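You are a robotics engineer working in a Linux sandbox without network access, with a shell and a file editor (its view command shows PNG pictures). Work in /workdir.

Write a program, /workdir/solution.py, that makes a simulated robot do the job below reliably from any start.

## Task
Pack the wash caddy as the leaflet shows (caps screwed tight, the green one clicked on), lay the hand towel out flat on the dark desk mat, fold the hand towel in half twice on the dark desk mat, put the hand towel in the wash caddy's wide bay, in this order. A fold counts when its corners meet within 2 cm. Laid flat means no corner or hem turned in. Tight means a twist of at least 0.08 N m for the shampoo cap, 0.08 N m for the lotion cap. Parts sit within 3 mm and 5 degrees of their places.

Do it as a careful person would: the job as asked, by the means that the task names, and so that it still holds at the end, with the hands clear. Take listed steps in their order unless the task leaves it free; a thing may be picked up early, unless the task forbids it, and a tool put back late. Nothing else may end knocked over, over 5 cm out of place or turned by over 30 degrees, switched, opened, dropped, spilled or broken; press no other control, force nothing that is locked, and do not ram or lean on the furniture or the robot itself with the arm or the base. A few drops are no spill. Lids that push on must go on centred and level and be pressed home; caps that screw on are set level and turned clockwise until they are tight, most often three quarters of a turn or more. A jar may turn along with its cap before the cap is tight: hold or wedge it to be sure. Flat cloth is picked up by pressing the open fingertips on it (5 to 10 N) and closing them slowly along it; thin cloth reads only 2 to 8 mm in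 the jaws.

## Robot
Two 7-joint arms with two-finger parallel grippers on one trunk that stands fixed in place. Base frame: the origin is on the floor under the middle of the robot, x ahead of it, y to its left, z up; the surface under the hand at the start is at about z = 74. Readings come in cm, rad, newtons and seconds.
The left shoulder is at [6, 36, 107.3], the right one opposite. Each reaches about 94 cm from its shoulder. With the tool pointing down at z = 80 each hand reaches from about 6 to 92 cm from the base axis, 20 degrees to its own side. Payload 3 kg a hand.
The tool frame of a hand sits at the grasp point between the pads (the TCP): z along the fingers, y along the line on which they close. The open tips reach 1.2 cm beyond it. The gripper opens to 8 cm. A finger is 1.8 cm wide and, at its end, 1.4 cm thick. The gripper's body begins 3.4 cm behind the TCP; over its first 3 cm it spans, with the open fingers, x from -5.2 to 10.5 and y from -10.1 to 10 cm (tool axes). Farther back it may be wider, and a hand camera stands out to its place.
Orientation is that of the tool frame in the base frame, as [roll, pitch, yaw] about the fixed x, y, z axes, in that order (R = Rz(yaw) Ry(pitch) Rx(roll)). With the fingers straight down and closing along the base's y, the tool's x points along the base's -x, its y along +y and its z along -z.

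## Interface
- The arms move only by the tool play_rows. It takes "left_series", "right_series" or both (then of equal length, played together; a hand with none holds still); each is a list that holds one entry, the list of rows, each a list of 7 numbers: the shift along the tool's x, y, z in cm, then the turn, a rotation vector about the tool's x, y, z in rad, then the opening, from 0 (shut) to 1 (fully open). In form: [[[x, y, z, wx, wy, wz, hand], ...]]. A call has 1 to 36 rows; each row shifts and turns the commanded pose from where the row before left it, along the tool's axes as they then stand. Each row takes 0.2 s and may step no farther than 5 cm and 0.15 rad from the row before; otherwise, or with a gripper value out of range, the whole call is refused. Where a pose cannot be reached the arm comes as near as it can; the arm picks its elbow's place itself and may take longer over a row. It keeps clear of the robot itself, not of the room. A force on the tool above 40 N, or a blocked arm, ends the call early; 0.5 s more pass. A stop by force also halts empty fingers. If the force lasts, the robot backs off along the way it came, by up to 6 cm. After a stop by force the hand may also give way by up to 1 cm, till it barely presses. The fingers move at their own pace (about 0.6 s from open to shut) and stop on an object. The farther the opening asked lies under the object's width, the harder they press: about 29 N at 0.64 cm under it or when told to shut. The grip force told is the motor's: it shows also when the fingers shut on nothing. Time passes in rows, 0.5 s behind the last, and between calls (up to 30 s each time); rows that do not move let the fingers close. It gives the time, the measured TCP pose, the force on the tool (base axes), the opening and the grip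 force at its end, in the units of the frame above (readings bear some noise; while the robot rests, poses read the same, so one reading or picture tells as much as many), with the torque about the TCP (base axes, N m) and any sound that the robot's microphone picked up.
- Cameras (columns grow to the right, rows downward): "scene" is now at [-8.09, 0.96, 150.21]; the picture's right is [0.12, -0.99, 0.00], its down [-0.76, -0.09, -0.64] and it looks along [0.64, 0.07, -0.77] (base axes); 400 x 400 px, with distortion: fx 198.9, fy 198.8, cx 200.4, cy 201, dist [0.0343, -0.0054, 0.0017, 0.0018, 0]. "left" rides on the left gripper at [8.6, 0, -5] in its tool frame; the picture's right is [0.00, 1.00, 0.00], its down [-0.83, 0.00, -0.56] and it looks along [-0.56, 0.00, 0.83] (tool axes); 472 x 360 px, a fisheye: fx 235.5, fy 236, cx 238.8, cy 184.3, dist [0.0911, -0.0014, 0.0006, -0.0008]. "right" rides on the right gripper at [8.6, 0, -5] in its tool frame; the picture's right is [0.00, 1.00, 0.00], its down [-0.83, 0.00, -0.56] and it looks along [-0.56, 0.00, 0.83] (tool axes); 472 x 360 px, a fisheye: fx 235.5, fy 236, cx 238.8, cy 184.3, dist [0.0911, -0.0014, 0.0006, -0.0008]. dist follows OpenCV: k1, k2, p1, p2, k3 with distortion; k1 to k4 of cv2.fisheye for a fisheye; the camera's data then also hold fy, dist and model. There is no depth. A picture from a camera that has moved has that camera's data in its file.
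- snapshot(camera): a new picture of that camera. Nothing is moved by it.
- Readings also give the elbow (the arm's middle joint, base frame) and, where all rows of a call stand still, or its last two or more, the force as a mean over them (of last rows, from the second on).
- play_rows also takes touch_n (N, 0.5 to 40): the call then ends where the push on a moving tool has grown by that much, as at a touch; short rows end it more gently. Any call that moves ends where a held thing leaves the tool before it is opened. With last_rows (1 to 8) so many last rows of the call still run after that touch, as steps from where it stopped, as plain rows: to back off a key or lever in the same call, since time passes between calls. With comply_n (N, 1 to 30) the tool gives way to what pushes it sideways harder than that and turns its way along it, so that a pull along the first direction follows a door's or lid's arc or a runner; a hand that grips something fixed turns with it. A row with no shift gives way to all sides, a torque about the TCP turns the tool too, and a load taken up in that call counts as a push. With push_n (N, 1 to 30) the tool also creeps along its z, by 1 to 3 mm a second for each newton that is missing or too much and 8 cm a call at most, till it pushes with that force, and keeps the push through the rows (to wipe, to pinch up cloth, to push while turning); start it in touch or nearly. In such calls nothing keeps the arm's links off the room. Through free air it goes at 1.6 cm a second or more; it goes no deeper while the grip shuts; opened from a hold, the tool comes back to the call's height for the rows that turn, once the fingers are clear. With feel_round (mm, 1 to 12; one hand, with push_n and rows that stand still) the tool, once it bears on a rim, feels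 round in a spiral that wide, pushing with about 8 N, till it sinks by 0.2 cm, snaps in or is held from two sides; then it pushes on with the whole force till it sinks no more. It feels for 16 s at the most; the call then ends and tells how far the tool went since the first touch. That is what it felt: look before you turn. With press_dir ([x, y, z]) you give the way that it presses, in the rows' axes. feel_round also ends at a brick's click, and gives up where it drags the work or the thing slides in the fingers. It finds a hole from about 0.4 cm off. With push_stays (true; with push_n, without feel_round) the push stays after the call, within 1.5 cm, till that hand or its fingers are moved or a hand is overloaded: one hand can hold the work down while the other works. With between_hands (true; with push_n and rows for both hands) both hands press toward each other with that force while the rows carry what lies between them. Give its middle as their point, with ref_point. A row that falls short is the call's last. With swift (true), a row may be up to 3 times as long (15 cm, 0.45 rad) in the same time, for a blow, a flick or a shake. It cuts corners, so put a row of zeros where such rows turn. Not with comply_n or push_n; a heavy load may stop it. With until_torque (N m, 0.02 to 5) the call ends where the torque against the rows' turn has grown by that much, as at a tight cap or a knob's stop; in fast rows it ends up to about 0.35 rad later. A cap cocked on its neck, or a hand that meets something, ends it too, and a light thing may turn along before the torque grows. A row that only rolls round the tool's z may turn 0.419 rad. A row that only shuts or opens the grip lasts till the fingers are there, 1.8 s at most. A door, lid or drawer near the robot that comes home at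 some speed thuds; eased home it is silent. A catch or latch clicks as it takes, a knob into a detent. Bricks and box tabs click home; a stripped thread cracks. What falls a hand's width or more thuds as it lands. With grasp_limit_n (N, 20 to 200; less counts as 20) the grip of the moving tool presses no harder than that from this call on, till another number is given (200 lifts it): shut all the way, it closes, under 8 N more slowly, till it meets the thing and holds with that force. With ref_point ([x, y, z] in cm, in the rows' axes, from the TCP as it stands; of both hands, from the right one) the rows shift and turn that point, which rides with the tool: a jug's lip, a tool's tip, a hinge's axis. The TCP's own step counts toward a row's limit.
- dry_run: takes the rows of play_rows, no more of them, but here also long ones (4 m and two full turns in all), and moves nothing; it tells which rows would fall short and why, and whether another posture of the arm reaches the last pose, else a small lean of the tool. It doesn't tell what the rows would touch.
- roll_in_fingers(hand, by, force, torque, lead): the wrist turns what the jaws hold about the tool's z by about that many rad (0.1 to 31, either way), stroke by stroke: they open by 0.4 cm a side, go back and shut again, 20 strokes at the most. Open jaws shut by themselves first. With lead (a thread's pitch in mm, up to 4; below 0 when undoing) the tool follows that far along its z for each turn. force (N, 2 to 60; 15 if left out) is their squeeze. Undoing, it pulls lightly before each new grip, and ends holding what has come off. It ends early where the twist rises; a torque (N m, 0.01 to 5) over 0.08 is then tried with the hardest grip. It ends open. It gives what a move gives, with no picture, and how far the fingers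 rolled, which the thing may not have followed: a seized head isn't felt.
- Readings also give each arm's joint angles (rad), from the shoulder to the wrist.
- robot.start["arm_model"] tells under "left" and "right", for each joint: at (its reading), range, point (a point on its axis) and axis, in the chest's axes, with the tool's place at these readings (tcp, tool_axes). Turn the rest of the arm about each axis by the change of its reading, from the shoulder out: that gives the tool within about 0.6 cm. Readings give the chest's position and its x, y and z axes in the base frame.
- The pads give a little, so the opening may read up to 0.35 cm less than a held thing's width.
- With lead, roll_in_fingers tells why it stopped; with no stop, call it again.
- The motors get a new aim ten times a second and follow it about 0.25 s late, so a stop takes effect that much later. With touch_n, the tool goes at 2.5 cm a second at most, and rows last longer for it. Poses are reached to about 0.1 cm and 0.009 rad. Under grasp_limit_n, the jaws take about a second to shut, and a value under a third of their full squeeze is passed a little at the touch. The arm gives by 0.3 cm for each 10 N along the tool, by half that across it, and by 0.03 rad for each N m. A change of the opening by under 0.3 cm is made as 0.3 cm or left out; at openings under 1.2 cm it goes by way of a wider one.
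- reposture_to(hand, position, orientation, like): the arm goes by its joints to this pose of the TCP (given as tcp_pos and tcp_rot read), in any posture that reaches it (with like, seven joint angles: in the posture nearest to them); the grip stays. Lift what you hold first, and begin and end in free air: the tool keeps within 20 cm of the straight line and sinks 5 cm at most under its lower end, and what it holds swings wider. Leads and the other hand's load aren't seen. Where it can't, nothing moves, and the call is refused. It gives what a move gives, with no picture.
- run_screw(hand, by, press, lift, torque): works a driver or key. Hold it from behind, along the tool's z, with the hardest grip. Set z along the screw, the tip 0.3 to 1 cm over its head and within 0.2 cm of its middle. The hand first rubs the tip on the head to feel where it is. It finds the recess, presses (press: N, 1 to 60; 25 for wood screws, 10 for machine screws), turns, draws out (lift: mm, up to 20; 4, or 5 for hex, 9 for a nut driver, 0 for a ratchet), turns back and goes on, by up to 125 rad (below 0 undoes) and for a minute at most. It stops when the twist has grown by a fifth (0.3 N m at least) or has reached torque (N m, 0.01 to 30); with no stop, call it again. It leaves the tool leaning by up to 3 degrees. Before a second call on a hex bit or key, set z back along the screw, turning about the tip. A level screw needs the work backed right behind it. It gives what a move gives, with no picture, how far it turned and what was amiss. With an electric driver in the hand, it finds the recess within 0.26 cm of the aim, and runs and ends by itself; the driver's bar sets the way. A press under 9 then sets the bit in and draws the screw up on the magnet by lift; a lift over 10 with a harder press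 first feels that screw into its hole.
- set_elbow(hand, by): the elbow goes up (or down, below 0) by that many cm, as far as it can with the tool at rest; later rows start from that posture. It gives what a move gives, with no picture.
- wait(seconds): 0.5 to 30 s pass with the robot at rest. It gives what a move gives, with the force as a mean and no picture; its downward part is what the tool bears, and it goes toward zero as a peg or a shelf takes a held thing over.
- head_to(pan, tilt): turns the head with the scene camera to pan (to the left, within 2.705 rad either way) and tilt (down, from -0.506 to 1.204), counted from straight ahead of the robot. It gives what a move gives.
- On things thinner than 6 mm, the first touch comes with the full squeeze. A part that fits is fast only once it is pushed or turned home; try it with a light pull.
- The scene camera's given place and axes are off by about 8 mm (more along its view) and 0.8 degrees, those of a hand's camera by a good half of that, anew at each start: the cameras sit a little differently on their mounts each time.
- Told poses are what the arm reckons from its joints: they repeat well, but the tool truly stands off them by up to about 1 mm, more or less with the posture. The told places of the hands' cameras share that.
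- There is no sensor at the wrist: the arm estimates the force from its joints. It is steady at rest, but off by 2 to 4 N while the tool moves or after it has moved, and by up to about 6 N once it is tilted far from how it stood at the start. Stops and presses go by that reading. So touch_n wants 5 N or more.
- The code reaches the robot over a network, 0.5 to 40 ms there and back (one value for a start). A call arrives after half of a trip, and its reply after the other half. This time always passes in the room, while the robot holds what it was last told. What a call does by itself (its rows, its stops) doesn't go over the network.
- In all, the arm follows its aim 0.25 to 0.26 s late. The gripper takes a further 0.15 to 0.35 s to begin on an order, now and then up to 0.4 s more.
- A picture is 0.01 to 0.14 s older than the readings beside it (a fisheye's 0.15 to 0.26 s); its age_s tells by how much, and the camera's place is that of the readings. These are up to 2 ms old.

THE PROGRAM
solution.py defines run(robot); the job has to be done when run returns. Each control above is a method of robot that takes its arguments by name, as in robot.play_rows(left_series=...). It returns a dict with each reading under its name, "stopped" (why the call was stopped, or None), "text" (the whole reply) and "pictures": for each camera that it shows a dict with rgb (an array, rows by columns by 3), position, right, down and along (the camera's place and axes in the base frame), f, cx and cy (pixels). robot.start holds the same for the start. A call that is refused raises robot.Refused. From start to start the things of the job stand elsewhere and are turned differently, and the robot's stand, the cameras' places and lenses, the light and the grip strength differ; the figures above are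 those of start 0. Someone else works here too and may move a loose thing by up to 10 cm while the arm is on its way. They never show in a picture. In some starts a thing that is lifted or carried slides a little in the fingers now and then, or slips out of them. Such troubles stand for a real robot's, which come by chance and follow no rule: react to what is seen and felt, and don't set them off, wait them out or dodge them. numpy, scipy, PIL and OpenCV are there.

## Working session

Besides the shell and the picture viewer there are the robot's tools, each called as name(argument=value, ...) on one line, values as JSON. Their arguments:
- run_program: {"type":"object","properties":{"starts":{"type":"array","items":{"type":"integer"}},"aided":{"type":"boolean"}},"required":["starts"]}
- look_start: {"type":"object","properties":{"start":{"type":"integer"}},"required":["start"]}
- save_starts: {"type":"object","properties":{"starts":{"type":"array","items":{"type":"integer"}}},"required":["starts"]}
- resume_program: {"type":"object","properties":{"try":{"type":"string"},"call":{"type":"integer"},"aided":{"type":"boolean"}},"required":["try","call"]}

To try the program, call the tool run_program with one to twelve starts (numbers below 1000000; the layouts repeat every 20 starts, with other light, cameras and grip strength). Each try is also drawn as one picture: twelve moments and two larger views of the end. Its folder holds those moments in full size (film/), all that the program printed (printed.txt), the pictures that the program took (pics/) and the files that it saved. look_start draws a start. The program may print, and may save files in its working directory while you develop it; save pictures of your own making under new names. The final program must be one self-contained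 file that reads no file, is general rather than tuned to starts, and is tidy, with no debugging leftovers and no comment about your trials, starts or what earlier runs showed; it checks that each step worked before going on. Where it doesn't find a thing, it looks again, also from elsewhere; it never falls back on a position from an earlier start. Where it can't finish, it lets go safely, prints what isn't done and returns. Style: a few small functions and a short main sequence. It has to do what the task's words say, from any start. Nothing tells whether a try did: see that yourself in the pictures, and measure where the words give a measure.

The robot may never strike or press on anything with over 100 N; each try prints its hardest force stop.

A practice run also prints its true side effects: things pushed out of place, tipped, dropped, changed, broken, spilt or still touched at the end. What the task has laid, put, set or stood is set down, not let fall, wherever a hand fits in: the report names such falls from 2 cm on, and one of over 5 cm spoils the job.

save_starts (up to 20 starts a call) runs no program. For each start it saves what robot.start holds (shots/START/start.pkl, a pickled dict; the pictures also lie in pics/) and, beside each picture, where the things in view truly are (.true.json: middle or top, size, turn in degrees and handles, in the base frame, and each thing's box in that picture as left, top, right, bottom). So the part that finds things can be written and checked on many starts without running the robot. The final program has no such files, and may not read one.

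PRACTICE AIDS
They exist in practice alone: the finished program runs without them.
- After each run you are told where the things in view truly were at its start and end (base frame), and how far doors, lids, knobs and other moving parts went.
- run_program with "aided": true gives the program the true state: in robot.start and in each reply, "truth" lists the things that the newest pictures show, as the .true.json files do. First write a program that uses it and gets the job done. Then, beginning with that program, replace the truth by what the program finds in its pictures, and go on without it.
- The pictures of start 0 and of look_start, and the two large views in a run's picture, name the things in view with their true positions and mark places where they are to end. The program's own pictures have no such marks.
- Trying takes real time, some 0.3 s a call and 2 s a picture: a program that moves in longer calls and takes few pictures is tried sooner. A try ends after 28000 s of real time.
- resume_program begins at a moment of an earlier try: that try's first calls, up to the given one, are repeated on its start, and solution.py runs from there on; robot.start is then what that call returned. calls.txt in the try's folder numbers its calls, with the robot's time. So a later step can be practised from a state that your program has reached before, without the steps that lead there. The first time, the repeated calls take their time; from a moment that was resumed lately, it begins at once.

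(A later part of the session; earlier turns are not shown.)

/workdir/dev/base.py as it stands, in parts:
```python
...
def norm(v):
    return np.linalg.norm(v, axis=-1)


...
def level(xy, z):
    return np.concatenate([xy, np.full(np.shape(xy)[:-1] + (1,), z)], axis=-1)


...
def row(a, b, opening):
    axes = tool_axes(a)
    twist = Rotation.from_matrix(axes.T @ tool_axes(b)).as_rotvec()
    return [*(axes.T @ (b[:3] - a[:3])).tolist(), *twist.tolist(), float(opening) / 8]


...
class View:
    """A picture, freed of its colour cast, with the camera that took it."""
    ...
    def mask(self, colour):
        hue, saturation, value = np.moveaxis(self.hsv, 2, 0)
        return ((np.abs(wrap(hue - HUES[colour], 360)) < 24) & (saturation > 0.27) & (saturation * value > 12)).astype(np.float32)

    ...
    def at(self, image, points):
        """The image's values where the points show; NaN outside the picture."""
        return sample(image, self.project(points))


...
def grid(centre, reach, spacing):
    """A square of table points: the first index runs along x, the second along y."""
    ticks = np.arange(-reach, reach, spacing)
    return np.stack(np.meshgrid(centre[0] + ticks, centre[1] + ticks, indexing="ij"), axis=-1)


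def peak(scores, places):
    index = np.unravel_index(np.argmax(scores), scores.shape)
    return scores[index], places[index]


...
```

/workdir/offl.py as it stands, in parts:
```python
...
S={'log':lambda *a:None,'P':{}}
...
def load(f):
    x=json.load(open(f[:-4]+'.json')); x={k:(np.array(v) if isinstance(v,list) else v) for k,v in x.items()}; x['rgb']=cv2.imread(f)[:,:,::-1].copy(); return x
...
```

run_program(starts=[160,161,162,166,172,173,174,175,176,177,178,179])

```text
start 160: the program ran to its end; ended at 706 s after 270 calls; force stops 0; side effects: none; picture: runs/048_start160/film.png
truly, at the start (base frame, cm): shampoo bottle middle [45.0, -27.8, 79.4], turned -90.0 degrees; lotion bottle middle [62.0, -27.8, 79.4], turned -90.0 degrees; mist bottle middle [53.5, -27.8, 80.2], turned -90.0 degrees; shampoo cap middle [53.5, -34.5, 75.4], turned -90.0 degrees; lotion cap middle [45.0, -34.5, 75.4], turned -90.0 degrees; mist cap middle [62.0, -34.5, 76.2], turned -90.0 degrees; hand towel middle [54.9, 31.5, 76.6], its own corners [[47.3, 41.1, 74.3], [59.6, 38.6, 74.3], [69.5, 27.6, 74.6], [53.3, 38.6, 76.8]], 23% lying open; dark desk mat top [58.5, 9.0, 74.0], turned -90.0 degrees; wash caddy's wide bay top [53.5, -2.4, 74.6], turned -90.0 degrees; wash caddy middle [53.5, -7.0, 76.3], turned -90.0 degrees; bottle tray middle [53.5, -31.0, 74.6], turned -90.0 degrees; wash caddy leaflet middle [81.2, -4.0, 87.3], turned -86.0 degrees
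truly, at the end (base frame, cm): shampoo bottle middle [61.6, -17.0, 79.6], turned -91.0 degrees; lotion bottle middle [53.4, -16.8, 79.6], turned -91.0 degrees; mist bottle middle [45.2, -16.6, 80.4], turned -91.0 degrees; shampoo cap middle [61.6, -17.0, 84.0], turned -139.0 degrees; lotion cap middle [53.4, -16.8, 84.0], turned -153.0 degrees; mist cap middle [45.2, -16.6, 84.9], turned -91.0 degrees; hand towel middle [51.7, -2.5, 75.9], its own corners [[43.4, -10.2, 76.1], [44.1, -9.8, 76.6], [41.9, -9.9, 74.9], [43.3, -9.9, 75.5]], 26% lying open; dark desk mat top [58.5, 9.0, 74.0], turned -90.0 degrees; wash caddy's wide bay top [53.7, -2.4, 74.6], turned -91.0 degrees; wash caddy middle [53.6, -7.0, 76.3], turned -91.0 degrees; bottle tray middle [53.5, -31.0, 74.6], turned -90.0 degrees; wash caddy leaflet middle [81.2, -4.0, 87.3], turned -86.0 degrees
truly, parts that move: socket bar switch turns from -6 (shut) to 6 (open) degrees: -6 at the start, -6 to -6 on the way, -6 at the end
trying again: ('cap', 'pink') has moved

start 161: the program ran to its end; ended at 677 s after 259 calls; force stops 1, the hardest at 40 N; side effects: none; picture: runs/048_start161/film.png
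truly, at the start (base frame, cm): shampoo bottle middle [50.0, -42.8, 79.4], turned -90.0 degrees; lotion bottle middle [67.0, -42.8, 79.4], turned -90.0 degrees; mist bottle middle [58.5, -42.8, 80.2], turned -90.0 degrees; shampoo cap middle [58.5, -49.5, 75.4], turned -90.0 degrees; lotion cap middle [50.0, -49.5, 75.4], turned -90.0 degrees; mist cap middle [67.0, -49.5, 76.2], turned -90.0 degrees; hand towel middle [59.9, 16.5, 76.6], its own corners [[52.3, 26.1, 74.3], [64.6, 23.6, 74.3], [74.5, 12.6, 74.6], [58.3, 23.6, 76.8]], 23% lying open; dark desk mat top [63.5, -6.0, 74.0], turned -90.0 degrees; wash caddy's wide bay top [58.5, -17.4, 74.6], turned -90.0 degrees; wash caddy middle [58.5, -22.0, 76.3], turned -90.0 degrees; bottle tray middle [58.5, -46.0, 74.6], turned -90.0 degrees
truly, at the end (base frame, cm): shampoo bottle middle [66.7, -31.9, 79.6], turned -91.0 degrees; lotion bottle middle [58.5, -31.8, 79.6], turned -91.0 degrees; mist bottle middle [50.3, -31.8, 80.4], turned -90.0 degrees; shampoo cap middle [66.7, -31.9, 84.0], turned -154.0 degrees; lotion cap middle [58.5, -31.8, 84.0], turned -155.0 degrees; mist cap middle [50.3, -31.8, 84.9], turned -91.0 degrees; hand towel middle [57.8, -17.4, 75.8], its own corners [[48.4, -24.8, 75.9], [48.5, -24.3, 76.9], [49.1, -24.9, 74.9], [48.7, -24.6, 75.4]], 26% lying open; dark desk mat top [63.5, -6.0, 74.0], turned -90.0 degrees; wash caddy's wide bay top [58.5, -17.4, 74.6], turned -90.0 degrees; wash caddy middle [58.5, -22.0, 76.3], turned -90.0 degrees; bottle tray middle [58.5, -46.0, 74.6], turned -90.0 degrees; wash caddy leaflet middle [86.7, -20.3, 87.3], turned -92.0 degrees
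truly, parts that move: socket bar switch turns from -6 (shut) to 6 (open) degrees: -6 at the start, -6 to -6 on the way, -6 at the end

start 162: the program ran to its end; ended at 707 s after 275 calls; force stops 0; side effects: none; picture: runs/048_start162/film.png
truly, at the start (base frame, cm): shampoo bottle middle [45.0, -32.8, 79.4], turned -90.0 degrees; lotion bottle middle [62.0, -32.8, 79.4], turned -90.0 degrees; mist bottle middle [53.5, -32.8, 80.2], turned -90.0 degrees; shampoo cap middle [53.5, -39.5, 75.4], turned -90.0 degrees; lotion cap middle [45.0, -39.5, 75.4], turned -90.0 degrees; mist cap middle [62.0, -39.5, 76.2], turned -90.0 degrees; hand towel middle [54.9, 26.5, 76.6], its own corners [[47.3, 36.1, 74.3], [59.6, 33.6, 74.3], [69.5, 22.6, 74.6], [53.3, 33.6, 76.8]], 23% lying open; dark desk mat top [58.5, 4.0, 74.0], turned -90.0 degrees; wash caddy's wide bay top [53.5, -7.4, 74.6], turned -90.0 degrees; wash caddy middle [53.5, -12.0, 76.3], turned -90.0 degrees; bottle tray middle [53.5, -36.0, 74.6], turned -90.0 degrees; wash caddy leaflet middle [82.3, -11.5, 87.3], turned -92.0 degrees
truly, at the end (base frame, cm): shampoo bottle middle [61.7, -21.8, 79.6], turned -91.0 degrees; lotion bottle middle [53.4, -21.8, 79.6], turned -91.0 degrees; mist bottle middle [45.3, -21.7, 80.4], turned -90.0 degrees; shampoo cap middle [61.7, -21.8, 84.0], turned -154.0 degrees; lotion cap middle [53.4, -21.8, 84.0], turned -154.0 degrees; mist cap middle [45.3, -21.7, 84.9], turned -90.0 degrees; hand towel middle [52.7, -7.1, 75.8], its own corners [[42.9, -14.2, 76.0], [43.7, -14.1, 77.2], [43.6, -14.5, 75.0], [43.8, -14.4, 75.5]], 26% lying open; dark desk mat top [58.5, 4.0, 74.0], turned -90.0 degrees; wash caddy's wide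 bay top [53.5, -7.4, 74.6], turned -90.0 degrees; wash caddy middle [53.5, -12.0, 76.3], turned -90.0 degrees; bottle tray middle [53.5, -36.0, 74.6], turned -90.0 degrees; wash caddy leaflet middle [82.3, -11.5, 87.3], turned -92.0 degrees
truly, parts that move: socket bar switch turns from -6 (shut) to 6 (open) degrees: -6 at the start, -6 to -6 on the way, -6 at the end
trying again: stopped in row 2 (right hand): the held thing left the tool; the commanded pose is now the measured one

start 166: the program ran to its end; ended at 686 s after 262 calls; force stops 0; side effects: none; picture: runs/048_start166/film.png
truly, at the start (base frame, cm): shampoo bottle middle [35.0, -47.8, 79.4], turned -90.0 degrees; lotion bottle middle [52.0, -47.8, 79.4], turned -90.0 degrees; mist bottle middle [43.5, -47.8, 80.2], turned -90.0 degrees; shampoo cap middle [43.5, -54.5, 75.4], turned -90.0 degrees; lotion cap middle [35.0, -54.5, 75.4], turned -90.0 degrees; mist cap middle [52.0, -54.5, 76.2], turned -90.0 degrees; hand towel middle [44.9, 11.5, 76.6], its own corners [[37.3, 21.1, 74.3], [49.6, 18.6, 74.3], [59.5, 7.6, 74.6], [43.3, 18.6, 76.8]], 23% lying open; dark desk mat top [48.5, -11.0, 74.0], turned -90.0 degrees; wash caddy's wide bay top [43.5, -22.4, 74.6], turned -90.0 degrees; socket bar switch middle [83.9, 14.8, 82.1], turned to -6.0 degrees (shut -6.0, open 6.0); wash caddy middle [43.5, -27.0, 76.3], turned -90.0 degrees; wash caddy leaflet middle [71.5, -25.4, 87.3], turned -92.0 degrees; bottle tray middle [43.5, -51.0, 74.6], turned -90.0 degrees
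truly, at the end (base frame, cm): shampoo bottle middle [51.7, -36.8, 79.6], turned -91.0 degrees; lotion bottle middle [43.5, -36.7, 79.6], turned -91.0 degrees; mist bottle middle [35.4, -36.7, 80.4], turned -90.0 degrees; shampoo cap middle [51.7, -36.8, 84.0], turned -154.0 degrees; lotion cap middle [43.5, -36.7, 84.0], turned -153.0 degrees; mist cap middle [35.4, -36.7, 84.9], turned -90.0 degrees; hand towel middle [42.4, -22.6, 75.8], its own corners [[33.1, -30.1, 76.1], [33.6, -29.9, 76.7], [33.7, -30.4, 75.0], [33.5, -30.1, 75.5]], 26% lying open; dark desk mat top [48.5, -11.0, 74.0], turned -90.0 degrees; wash caddy's wide bay top [43.5, -22.4, 74.6], turned -90.0 degrees; wash caddy middle [43.5, -27.0, 76.3], turned -90.0 degrees; bottle tray middle [43.5, -51.0, 74.6], turned -90.0 degrees; wash caddy leaflet middle [71.5, -25.4, 87.3], turned -92.0 degrees
truly, parts that move: socket bar switch turns from -6 (shut) to 6 (open) degrees: -6 at the start, -6 to -6 on the way, -6 at the end

start 172: the program ran to its end; ended at 778 s after 298 calls; force stops 0; side effects: none; picture: runs/048_start172/film.png
truly, at the start (base frame, cm): shampoo bottle middle [40.0, -37.8, 79.4], turned -90.0 degrees; lotion bottle middle [57.0, -37.8, 79.4], turned -90.0 degrees; mist bottle middle [48.5, -37.8, 80.2], turned -90.0 degrees; shampoo cap middle [48.5, -44.5, 75.4], turned -90.0 degrees; lotion cap middle [40.0, -44.5, 75.4], turned -90.0 degrees; mist cap middle [57.0, -44.5, 76.2], turned -90.0 degrees; hand towel middle [49.9, 21.5, 76.6], its own corners [[42.3, 31.1, 74.3], [54.6, 28.6, 74.3], [64.5, 17.6, 74.6], [48.3, 28.6, 76.8]], 23% lying open; dark desk mat top [53.5, -1.0, 74.0], turned -90.0 degrees; wash caddy's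 wide bay top [48.5, -12.4, 74.6], turned -90.0 degrees; wash caddy middle [48.5, -17.0, 76.3], turned -90.0 degrees; wash caddy leaflet middle [77.9, -14.7, 87.3], turned -93.0 degrees; bottle tray middle [48.5, -41.0, 74.6], turned -90.0 degrees
truly, at the end (base frame, cm): shampoo bottle middle [56.7, -26.8, 79.6], turned -91.0 degrees; lotion bottle middle [48.5, -26.9, 79.6], turned -90.0 degrees; mist bottle middle [40.3, -26.9, 80.4], turned -90.0 degrees; shampoo cap middle [56.7, -26.8, 84.0], turned -155.0 degrees; lotion cap middle [48.5, -26.9, 84.0], turned -153.0 degrees; mist cap middle [40.3, -26.9, 84.9], turned -90.0 degrees; hand towel middle [46.4, -12.9, 76.1], its own corners [[39.6, -21.6, 76.4], [37.8, -20.4, 76.2], [37.9, -20.0, 75.6], [38.0, -19.6, 74.9]], 24% lying open; dark desk mat top [53.5, -1.0, 74.0], turned -90.0 degrees; wash caddy's wide bay top [48.5, -12.5, 74.6], turned -90.0 degrees; wash caddy middle [48.5, -17.1, 76.3], turned -90.0 degrees; bottle tray middle [48.5, -41.0, 74.6], turned -90.0 degrees; wash caddy leaflet middle [77.9, -14.7, 87.3], turned -93.0 degrees
truly, parts that move: socket bar switch turns from -6 (shut) to 6 (open) degrees: -6 at the start, -6 to -6 on the way, -6 at the end
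trying again: the pinch got too little or too much cloth

start 173: the program ran to its end; ended at 740 s after 277 calls; force stops 0; side effects: none; picture: runs/048_start173/film.png
truly, at the start (base frame, cm): shampoo bottle middle [35.0, -37.8, 79.4], turned -90.0 degrees; lotion bottle middle [52.0, -37.8, 79.4], turned -90.0 degrees; mist bottle middle [43.5, -37.8, 80.2], turned -90.0 degrees; shampoo cap middle [43.5, -44.5, 75.4], turned -90.0 degrees; lotion cap middle [35.0, -44.5, 75.4], turned -90.0 degrees; mist cap middle [52.0, -44.5, 76.2], turned -90.0 degrees; hand towel middle [44.9, 21.5, 76.6], its own corners [[37.3, 31.1, 74.3], [49.6, 28.6, 74.3], [59.5, 17.6, 74.6], [43.3, 28.6, 76.8]], 23% lying open; dark desk mat top [48.5, -1.0, 74.0], turned -90.0 degrees; wash caddy's wide bay top [43.5, -12.4, 74.6], turned -90.0 degrees; wash caddy leaflet middle [71.8, -15.1, 87.3], turned -84.0 degrees; socket bar switch middle [83.9, 24.8, 82.1], turned to -6.0 degrees (shut -6.0, open 6.0); wash caddy middle [43.5, -17.0, 76.3], turned -90.0 degrees; bottle tray middle [43.5, -41.0, 74.6], turned -90.0 degrees
truly, at the end (base frame, cm): shampoo bottle middle [51.5, -27.6, 79.6], turned -90.0 degrees; lotion bottle middle [43.2, -27.5, 79.6], turned -92.0 degrees; mist bottle middle [35.1, -27.5, 80.4], turned -91.0 degrees; shampoo cap middle [51.5, -27.6, 84.0], turned -155.0 degrees; lotion cap middle [43.2, -27.5, 84.0], turned -155.0 degrees; mist cap middle [35.1, -27.5, 84.9], turned -90.0 degrees; hand towel middle [43.0, -13.9, 75.8], its own corners [[32.9, -20.4, 76.0], [34.5, -20.8, 76.8], [33.9, -21.8, 75.3], [33.6, -21.3, 75.9]], 27% lying open; dark desk mat top [48.5, -1.0, 74.0], turned -90.0 degrees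; wash caddy's wide bay top [43.4, -13.1, 74.6], turned -91.0 degrees; wash caddy middle [43.4, -17.7, 76.3], turned -91.0 degrees; bottle tray middle [43.5, -41.0, 74.6], turned -90.0 degrees; wash caddy leaflet middle [71.8, -15.1, 87.3], turned -84.0 degrees
truly, parts that move: socket bar switch turns from -6 (shut) to 6 (open) degrees: -6 at the start, -6 to -6 on the way, -6 at the end
trying again: the pinch got too little or too much cloth

start 174: the program ran to its end; ended at 765 s after 293 calls; force stops 0; side effects: none; picture: runs/048_start174/film.png
truly, at the start (base frame, cm): shampoo bottle middle [40.0, -37.8, 79.4], turned -90.0 degrees; lotion bottle middle [57.0, -37.8, 79.4], turned -90.0 degrees; mist bottle middle [48.5, -37.8, 80.2], turned -90.0 degrees; shampoo cap middle [48.5, -44.5, 75.4], turned -90.0 degrees; lotion cap middle [40.0, -44.5, 75.4], turned -90.0 degrees; mist cap middle [57.0, -44.5, 76.2], turned -90.0 degrees; hand towel middle [49.9, 21.5, 76.6], its own corners [[42.3, 31.1, 74.3], [54.6, 28.6, 74.3], [64.5, 17.6, 74.6], [48.3, 28.6, 76.8]], 23% lying open; dark desk mat top [53.5, -1.0, 74.0], turned -90.0 degrees; wash caddy's wide bay top [48.5, -12.4, 74.6], turned -90.0 degrees; wash caddy leaflet middle [77.9, -15.3, 87.3], turned -91.0 degrees; wash caddy middle [48.5, -17.0, 76.3], turned -90.0 degrees; bottle tray middle [48.5, -41.0, 74.6], turned -90.0 degrees; socket bar switch middle [88.9, 24.8, 82.1], turned to -6.0 degrees (shut -6.0, open 6.0)
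truly, at the end (base frame, cm): shampoo bottle middle [56.7, -26.8, 79.6], turned -93.0 degrees; lotion bottle middle [48.5, -26.9, 79.6], turned -90.0 degrees; mist bottle middle [40.3, -26.9, 80.4], turned -90.0 degrees; shampoo cap middle [56.7, -26.8, 84.1], turned -156.0 degrees; lotion cap middle [48.5, -26.9, 84.0], turned 138.0 degrees; mist cap middle [40.3, -26.9, 84.9], turned -90.0 degrees; hand towel middle [47.4, -13.0, 75.8], its own corners [[38.1, -20.7, 76.0], [39.1, -20.8, 76.6], [38.8, -20.9, 74.9], [38.4, -20.2, 75.5]], 26% lying open; dark desk mat top [53.5, -1.0, 74.0], turned -90.0 degrees; wash caddy's wide bay top [48.5, -12.4, 74.6], turned -90.0 degrees; wash caddy middle [48.5, -17.0, 76.3], turned -90.0 degrees; bottle tray middle [48.5, -41.0, 74.6], turned -90.0 degrees; wash caddy leaflet middle [77.9, -15.3, 87.3], turned -91.0 degrees
truly, parts that move: socket bar switch turns from -6 (shut) to 6 (open) degrees: -6 at the start, -6 to -6 on the way, -6 at the end
trying again: the grip missed ('cap', 'blue')

start 175: the program ran to its end; ended at 697 s after 260 calls; force stops 0; side effects: none; picture: runs/048_start175/film.png
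truly, at the start (base frame, cm): shampoo bottle middle [40.0, -37.8, 79.4], turned -90.0 degrees; lotion bottle middle [57.0, -37.8, 79.4], turned -90.0 degrees; mist bottle middle [48.5, -37.8, 80.2], turned -90.0 degrees; shampoo cap middle [48.5, -44.5, 75.4], turned -90.0 degrees; lotion cap middle [40.0, -44.5, 75.4], turned -90.0 degrees; mist cap middle [57.0, -44.5, 76.2], turned -90.0 degrees; hand towel middle [49.9, 21.5, 76.6], its own corners [[42.3, 31.1, 74.3], [54.6, 28.6, 74.3], [64.5, 17.6, 74.6], [48.3, 28.6, 76.8]], 23% lying open; dark desk mat top [53.5, -1.0, 74.0], turned -90.0 degrees; wash caddy's wide bay top [48.5, -12.4, 74.6], turned -90.0 degrees; wash caddy middle [48.5, -17.0, 76.3], turned -90.0 degrees; bottle tray middle [48.5, -41.0, 74.6], turned -90.0 degrees; wash caddy leaflet middle [77.5, -16.7, 87.3], turned -88.0 degrees; socket bar switch middle [88.9, 24.8, 82.1], turned to -6.0 degrees (shut -6.0, open 6.0)
truly, at the end (base frame, cm): shampoo bottle middle [56.4, -27.7, 79.6], turned -97.0 degrees; lotion bottle middle [48.3, -26.8, 79.6], turned -96.0 degrees; mist bottle middle [40.1, -25.8, 80.4], turned -96.0 degrees; shampoo cap middle [56.4, -27.7, 84.0], turned -160.0 degrees; lotion cap middle [48.3, -26.8, 84.0], turned -159.0 degrees; mist cap middle [40.1, -25.8, 84.9], turned -90.0 degrees; hand towel middle [49.3, -12.4, 75.8], its own corners [[40.3, -19.2, 76.6], [40.0, -18.8, 76.1], [38.8, -18.1, 75.7], [39.2, -19.0, 75.0]], 26% lying open; dark desk mat top [53.5, -1.0, 74.0], turned -90.0 degrees; wash caddy's wide bay top [49.8, -12.5, 74.6], turned -96.0 degrees; wash caddy middle [49.3, -17.0, 76.3], turned -96.0 degrees; bottle tray middle [48.5, -41.0, 74.6], turned -90.0 degrees; wash caddy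 leaflet middle [77.5, -16.7, 87.3], turned -88.0 degrees
truly, parts that move: socket bar switch turns from -6 (shut) to 6 (open) degrees: -6 at the start, -6 to -6 on the way, -6 at the end

start 176: the program ran to its end; ended at 685 s after 260 calls; force stops 0; side effects: none; picture: runs/048_start176/film.png
truly, at the start (base frame, cm): shampoo bottle middle [40.0, -37.8, 79.4], turned -90.0 degrees; lotion bottle middle [57.0, -37.8, 79.4], turned -90.0 degrees; mist bottle middle [48.5, -37.8, 80.2], turned -90.0 degrees; shampoo cap middle [48.5, -44.5, 75.4], turned -90.0 degrees; lotion cap middle [40.0, -44.5, 75.4], turned -90.0 degrees; mist cap middle [57.0, -44.5, 76.2], turned -90.0 degrees; hand towel middle [49.9, 21.5, 76.6], its own corners [[42.3, 31.1, 74.3], [54.6, 28.6, 74.3], [64.5, 17.6, 74.6], [48.3, 28.6, 76.8]], 23% lying open; dark desk mat top [53.5, -1.0, 74.0], turned -90.0 degrees; wash caddy's wide bay top [48.5, -12.4, 74.6], turned -90.0 degrees; socket bar switch middle [88.9, 24.8, 82.1], turned to -6.0 degrees (shut -6.0, open 6.0); wash caddy middle [48.5, -17.0, 76.3], turned -90.0 degrees; bottle tray middle [48.5, -41.0, 74.6], turned -90.0 degrees; wash caddy leaflet middle [76.2, -17.6, 87.3], turned -91.0 degrees
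truly, at the end (base frame, cm): shampoo bottle middle [56.7, -26.9, 79.6], turned -91.0 degrees; lotion bottle middle [48.4, -26.9, 79.6], turned -93.0 degrees; mist bottle middle [40.3, -26.7, 80.4], turned -90.0 degrees; shampoo cap middle [56.7, -26.9, 84.0], turned -154.0 degrees; lotion cap middle [48.4, -26.9, 84.0], turned -156.0 degrees; mist cap middle [40.3, -26.7, 84.9], turned -90.0 degrees; hand towel middle [47.7, -12.3, 75.8], its own corners [[38.1, -19.5, 75.9], [38.2, -19.0, 77.0], [39.1, -19.9, 74.9], [38.8, -19.6, 75.4]], 26% lying open; dark desk mat top [53.5, -1.0, 74.0], turned -90.0 degrees; wash caddy's wide bay top [48.6, -12.4, 74.6], turned -90.0 degrees; wash caddy middle [48.5, -17.0, 76.3], turned -90.0 degrees; bottle tray middle [48.5, -41.0, 74.6], turned -90.0 degrees; wash caddy leaflet middle [76.2, -17.6, 87.3], turned -91.0 degrees
truly, parts that move: socket bar switch turns from -6 (shut) to 6 (open) degrees: -6 at the start, -6 to -6 on the way, -6 at the end

start 177: the program ran to its end; ended at 698 s after 262 calls; force stops 0; side effects: none; picture: runs/048_start177/film.png
truly, at the start (base frame, cm): shampoo bottle middle [45.0, -37.8, 79.4], turned -90.0 degrees; lotion bottle middle [62.0, -37.8, 79.4], turned -90.0 degrees; mist bottle middle [53.5, -37.8, 80.2], turned -90.0 degrees; shampoo cap middle [53.5, -44.5, 75.4], turned -90.0 degrees; lotion cap middle [45.0, -44.5, 75.4], turned -90.0 degrees; mist cap middle [62.0, -44.5, 76.2], turned -90.0 degrees; hand towel middle [54.9, 21.5, 76.6], its own corners [[47.3, 31.1, 74.3], [59.6, 28.6, 74.3], [69.5, 17.6, 74.6], [53.3, 28.6, 76.8]], 23% lying open; dark desk mat top [58.5, -1.0, 74.0], turned -90.0 degrees; wash caddy's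 wide bay top [53.5, -12.4, 74.6], turned -90.0 degrees; wash caddy middle [53.5, -17.0, 76.3], turned -90.0 degrees; bottle tray middle [53.5, -41.0, 74.6], turned -90.0 degrees; wash caddy leaflet middle [80.3, -14.6, 87.3], turned -91.0 degrees
truly, at the end (base frame, cm): shampoo bottle middle [61.7, -27.0, 79.6], turned -93.0 degrees; lotion bottle middle [53.5, -26.9, 79.6], turned -91.0 degrees; mist bottle middle [45.3, -26.8, 80.4], turned -91.0 degrees; shampoo cap middle [61.7, -27.0, 84.0], turned -156.0 degrees; lotion cap middle [53.5, -26.9, 84.0], turned -172.0 degrees; mist cap middle [45.3, -26.8, 84.9], turned -90.0 degrees; hand towel middle [52.6, -12.2, 76.0], its own corners [[44.2, -20.3, 76.5], [43.6, -19.3, 76.1], [43.5, -18.7, 75.5], [43.6, -19.7, 75.0]], 25% lying open; dark desk mat top [58.5, -1.0, 74.0], turned -90.0 degrees; wash caddy's wide bay top [53.6, -12.5, 74.6], turned -91.0 degrees; wash caddy middle [53.6, -17.1, 76.3], turned -91.0 degrees; bottle tray middle [53.5, -41.0, 74.6], turned -90.0 degrees; wash caddy leaflet middle [80.3, -14.6, 87.3], turned -91.0 degrees
truly, parts that move: socket bar switch turns from -6 (shut) to 6 (open) degrees: -6 at the start, -6 to -6 on the way, -6 at the end

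start 178: the program ran to its end; ended at 715 s after 274 calls; force stops 0; side effects: none; picture: runs/048_start178/film.png
truly, at the start (base frame, cm): shampoo bottle middle [45.0, -42.8, 79.4], turned -90.0 degrees; lotion bottle middle [62.0, -42.8, 79.4], turned -90.0 degrees; mist bottle middle [53.5, -42.8, 80.2], turned -90.0 degrees; shampoo cap middle [53.5, -49.5, 75.4], turned -90.0 degrees; lotion cap middle [45.0, -49.5, 75.4], turned -90.0 degrees; mist cap middle [62.0, -49.5, 76.2], turned -90.0 degrees; hand towel middle [54.9, 16.5, 76.6], its own corners [[47.3, 26.1, 74.3], [59.6, 23.6, 74.3], [69.5, 12.6, 74.6], [53.3, 23.6, 76.8]], 23% lying open; dark desk mat top [58.5, -6.0, 74.0], turned -90.0 degrees; wash caddy's wide bay top [53.5, -17.4, 74.6], turned -90.0 degrees; wash caddy middle [53.5, -22.0, 76.3], turned -90.0 degrees; bottle tray middle [53.5, -46.0, 74.6], turned -90.0 degrees; wash caddy leaflet middle [83.1, -19.7, 87.3], turned -98.0 degrees
truly, at the end (base frame, cm): shampoo bottle middle [61.8, -31.9, 79.6], turned -92.0 degrees; lotion bottle middle [53.6, -31.9, 79.6], turned -92.0 degrees; mist bottle middle [45.3, -31.9, 80.4], turned -90.0 degrees; shampoo cap middle [61.8, -31.9, 84.0], turned 57.0 degrees; lotion cap middle [53.6, -31.9, 84.0], turned -156.0 degrees; mist cap middle [45.3, -31.9, 84.9], turned -90.0 degrees; hand towel middle [52.3, -18.0, 75.8], its own corners [[42.8, -25.2, 76.1], [43.8, -25.3, 76.8], [43.3, -25.6, 74.9], [43.1, -25.2, 75.5]], 26% lying open; dark desk mat top [58.5, -6.0, 74.0], turned -90.0 degrees; wash caddy's wide bay top [53.6, -17.4, 74.6], turned -90.0 degrees; wash caddy middle [53.5, -22.0, 76.3], turned -90.0 degrees; bottle tray middle [53.5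, -46.0, 74.6], turned -90.0 degrees; wash caddy leaflet middle [83.1, -19.7, 87.3], turned -98.0 degrees
truly, parts that move: socket bar switch turns from -6 (shut) to 6 (open) degrees: -6 at the start, -6 to -6 on the way, -6 at the end
trying again: the pinch got too little or too much cloth

start 179: the program ran to its end; ended at 679 s after 261 calls; force stops 0; side effects: none; picture: runs/048_start179/film.png
truly, at the start (base frame, cm): shampoo bottle middle [50.0, -47.8, 79.4], turned -90.0 degrees; lotion bottle middle [67.0, -47.8, 79.4], turned -90.0 degrees; mist bottle middle [58.5, -47.8, 80.2], turned -90.0 degrees; shampoo cap middle [58.5, -54.5, 75.4], turned -90.0 degrees; lotion cap middle [50.0, -54.5, 75.4], turned -90.0 degrees; mist cap middle [67.0, -54.5, 76.2], turned -90.0 degrees; hand towel middle [59.9, 11.5, 76.6], its own corners [[52.3, 21.1, 74.3], [64.6, 18.6, 74.3], [74.5, 7.6, 74.6], [58.3, 18.6, 76.8]], 23% lying open; dark desk mat top [63.5, -11.0, 74.0], turned -90.0 degrees; wash caddy's wide bay top [58.5, -22.4, 74.6], turned -90.0 degrees; wash caddy middle [58.5, -27.0, 76.3], turned -90.0 degrees; bottle tray middle [58.5, -51.0, 74.6], turned -90.0 degrees; socket bar switch middle [98.9, 14.8, 82.1], turned to -6.0 degrees (shut -6.0, open 6.0)
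truly, at the end (base frame, cm): shampoo bottle middle [66.7, -36.8, 79.6], turned -91.0 degrees; lotion bottle middle [58.5, -36.8, 79.6], turned -90.0 degrees; mist bottle middle [50.4, -36.8, 80.4], turned -90.0 degrees; shampoo cap middle [66.7, -36.8, 84.0], turned -166.0 degrees; lotion cap middle [58.5, -36.8, 84.0], turned -153.0 degrees; mist cap middle [50.4, -36.8, 84.9], turned -90.0 degrees; hand towel middle [57.5, -22.6, 76.0], its own corners [[49.2, -31.0, 76.0], [49.2, -30.4, 76.7], [49.8, -30.9, 74.9], [49.6, -30.5, 75.5]], 25% lying open; dark desk mat top [63.5, -11.0, 74.0], turned -90.0 degrees; wash caddy's wide bay top [58.6, -22.4, 74.6], turned -90.0 degrees; wash caddy middle [58.6, -27.0, 76.3], turned -90.0 degrees; bottle tray middle [58.5, -51.0, 74.6], turned -90.0 degrees; wash caddy leaflet middle [87.0, -24.2, 87.3], turned -83.0 degrees
truly, parts that move: socket bar switch turns from -6 (shut) to 6 (open) degrees: -6 at the start, -6 to -6 on the way, -6 at the end
```

```bash
cd /workdir; for s in 160 172 175 177 173; do ls runs/048_start$s/pics/*left.png | tail -8 | xargs -n1 basename | tr '\n' ' '; echo; done; cat st.py | head -50; cat offl.py; tail -42 runs/048_start172/calls.txt | cut -c1-200
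```

```text
187_left.png 199_left.png 219_left.png 238_left.png 257_left.png 273_left.png 284_left.png 308_left.png 
211_left.png 231_left.png 250_left.png 267_left.png 286_left.png 302_left.png 314_left.png 336_left.png 
175_left.png 186_left.png 206_left.png 226_left.png 245_left.png 261_left.png 273_left.png 295_left.png 
175_left.png 187_left.png 207_left.png 227_left.png 245_left.png 263_left.png 273_left.png 297_left.png 
191_left.png 211_left.png 230_left.png 249_left.png 266_left.png 279_left.png 290_left.png 313_left.png 
# stage errors from the logs of a run: st.py RUN
import sys,glob,re,numpy as np,ast
np.set_printoptions(precision=1,suppress=True,linewidth=200)
def f(v): return '('+','.join(f'{x:.1f}' for x in v)+')'
for d in sorted(glob.glob(f'/workdir/runs/{sys.argv[1]}_start*'),key=lambda d:int(d.split('start')[1])):
    try: L=open(d+'/log.txt').read().split('\n')
    except: continue
    stage=0; out=[]; moves=[]; flat=None; base=None
    for l in L:
        if l.startswith('MOVE '):
            k=l[5:]; moves.append({'fold':'F','bay':'B'}.get(k,k[0])); stage=stage if k in ('fold','bay') else 0
        if l.startswith(('TROUBLE','GIVE')): moves.append('['+l[8:48]+']')
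        if l.startswith('REL'): stage=int(l[3])
        if l.startswith('TOP'):
            m=re.search(r'(\[\[[-\d., \[\]]*\]\]) ([\d.]+)$',l)
            if not m: continue
            C=np.array(ast.literal_eval(m.group(1)))
            if stage==0: flat=C; continue
            c=flat[:,:2]-flat[:,:2].mean(0); o=np.argsort(np.arctan2(c[:,1],c[:,0])) # near right, far right, far left, near left
            F=flat[o][:,:2]; C=C[o]; al=(F[2]-F[1])/np.linalg.norm(F[2]-F[1]); aw=np.array([al[1],-al[0]]); R=np.array([aw,al])
            if stage==1:
                out.append('flat'+f(np.linalg.norm(np.roll(F,-1,0)-F,axis=1))+f' sk{(F[0]+F[3]-F[1]-F[2])@al/2:.1f} F1 R'+f(np.r_[R@(C[0]-C[1])[:2],C[0,2]-74])+' L'+f(np.r_[R@(C[3]-C[2])[:2],C[3,2]-74]))
            else:
                if stage==3:
                    R=np.array([[0,-1],[1,0]])*(1 if C[1,0]<float(re.search(r'caddy=array\(\[ *([\d.]+)',' '.join(L)).group(1)) else -1)
                mx=max(np.linalg.norm(a[:2]-b[:2]) for a in C for b in C); m3=max(np.linalg.norm(a-b) for a in C for b in C)
                out.append(f'F{stage} '+''.join(n+f(R@(C[i]-C[1])[:2]) for n,i in (('C',0),('B',3),('A',2)))+f' z{C[:,2].max()-C[:,2].min():.1f} M{mx:.1f}')
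    print(d.split('_')[-1][5:],''.join(moves),' | '.join(out))
# offline access to the towel views of a run
import sys,re,glob,json,ast,cv2,numpy as np
S={'log':lambda *a:None,'P':{}}
for m in 'base kitsee kitdo towelsee toweldo'.split(): exec(compile(open(f'/workdir/dev/{m}.py').read(),m,'exec'),S)
def load(f):
    x=json.load(open(f[:-4]+'.json')); x={k:(np.array(v) if isinstance(v,list) else v) for k,v in x.items()}; x['rgb']=cv2.imread(f)[:,:,::-1].copy(); return x
def f(v): return '('+','.join(f'{x:4.1f}' for x in v)+')'
def stages(*runs):
    """name, desk, {stage: (view, true corners in the order near right, far right, far left, near left)}"""
    for run in runs:
      for d in sorted(glob.glob(f'/workdir/runs/{run}_start*'),key=lambda d:int(d.split('start')[1])):
        L=open(d+'/log.txt').read().split('\n'); pics=[f for f in sorted(glob.glob(d+'/pics/*.png')) if '/000_' not in f]; k=-1; out={}; st=None; n=0
        for l in L:
            if ' snap ' in l: k+=1
            if l.startswith('DESK'): v=[float(x) for x in re.findall(r'-?\d+\.\d*',l)]; desk=S['Desk'](v[0],v[1],np.array(v[2:4])); mount=np.array(v[4:])
            if l.startswith('TOP'):
                m=re.search(r'(\[\[[-\d., \[\]]*\]\]) ([\d.]+)$',l)
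                if not m: continue
                last=(pics[k],np.array(ast.literal_eval(m.group(1))))
                if st and st not in out: out[st]=last
                st=None
            if l.startswith('G1'): c=last[1][:,:2]-last[1][:,:2].mean(0); o=np.argsort(np.arctan2(c[:,1],c[:,0])); out={0:last}
            if l.startswith('REL'): st=int(l[3])
            if l.startswith('CLOOK') and '[[' in l: n+=1; out[f'c{n}']=(pics[k],np.array(ast.literal_eval(l[l.index('[['):])))
        if out: yield d.split('/')[-1].replace('_start','/'),desk,{s:(S['View'](load(p),mount),C[o]) for s,(p,C) in out.items()}
def towel(view,desk,h): return S['Towel'](view,np.array([desk.near-4,desk.caddy[1]-8]),np.array([desk.near+50,desk.left+4]),h)
257 680.0 s play_rows
258 681.9 s play_rows
259 683.1 s play_rows
260 688.1 s play_rows
261 691.9 s play_rows
262 691.9 s snapshot
263 696.5 s reposture_to
264 699.4 s play_rows
265 702.0 s play_rows
266 703.4 s play_rows
267 706.9 s play_rows
268 708.0 s play_rows
269 714.8 s play_rows
270 716.5 s play_rows
271 717.6 s play_rows
272 720.3 s play_rows
273 720.3 s snapshot
274 724.8 s play_rows
275 724.8 s snapshot
276 728.8 s play_rows
277 728.8 s snapshot
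278 732.3 s play_rows
279 732.4 s snapshot
280 736.8 s play_rows
281 739.3 s play_rows
282 741.8 s play_rows
283 743.8 s play_rows
284 748.1 s play_rows
285 749.2 s play_rows
286 752.5 s play_rows
287 756.6 s play_rows
288 762.6 s play_rows
289 764.5 s play_rows
290 766.4 s play_rows
291 769.7 s play_rows
292 771.1 s play_rows
293 773.8 s play_rows
294 773.8 s snapshot
295 775.0 s play_rows
296 776.1 s play_rows
297 777.2 s play_rows
298 778.0 s play_rows
```

```bash
cd /workdir; cat > f16.py <<'E'
# crops (folded once, folded twice, in the bay) of a clean run
import sys,glob,cv2,numpy as np
from offl import *
globals().update({k:v for k,v in S.items() if not k.startswith('__')})
rows=[]
for st in sys.argv[2:]:
    fs=sorted(glob.glob(f'runs/{sys.argv[1]}_start{st}/pics/*left.png'))[-3:]; row=[]
    for k,fn in enumerate(fs):
        v=View(load(fn)); g=grid((55,10),50,.5); m=np.nan_to_num(v.at(v.mask('orange'),level(g,75)))
        lit=np.nan_to_num(v.at(v.hsv[...,2],level(g,75))); mid=peak(gaussian_filter(m*lit,10),g)[1]
        mid=g[(m>.5)&(norm(g-mid)<(25 if k==0 else 15))].mean(0)
        g=grid(mid,23 if k==0 else 14,.1*(23/14 if k==0 else 1)*.8)
        im=np.stack([np.nan_to_num(v.at(v.rgb[...,c],level(g,(74.7,75.2,76)[k]))) for c in (2,1,0)],-1)[:350,:350]
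        im=np.uint8(np.clip(im[::-1,::-1]*200/np.percentile(im[...,2],90),0,255)).copy(); cv2.putText(im,st,(4,16),0,.6,(255,255,0),1); row.append(im)
    rows.append(np.vstack(row))
cv2.imwrite('v/a.png',np.hstack(rows))
E
python3 f16.py 048 160 172 175 177 166
```

```text
(no output)
```

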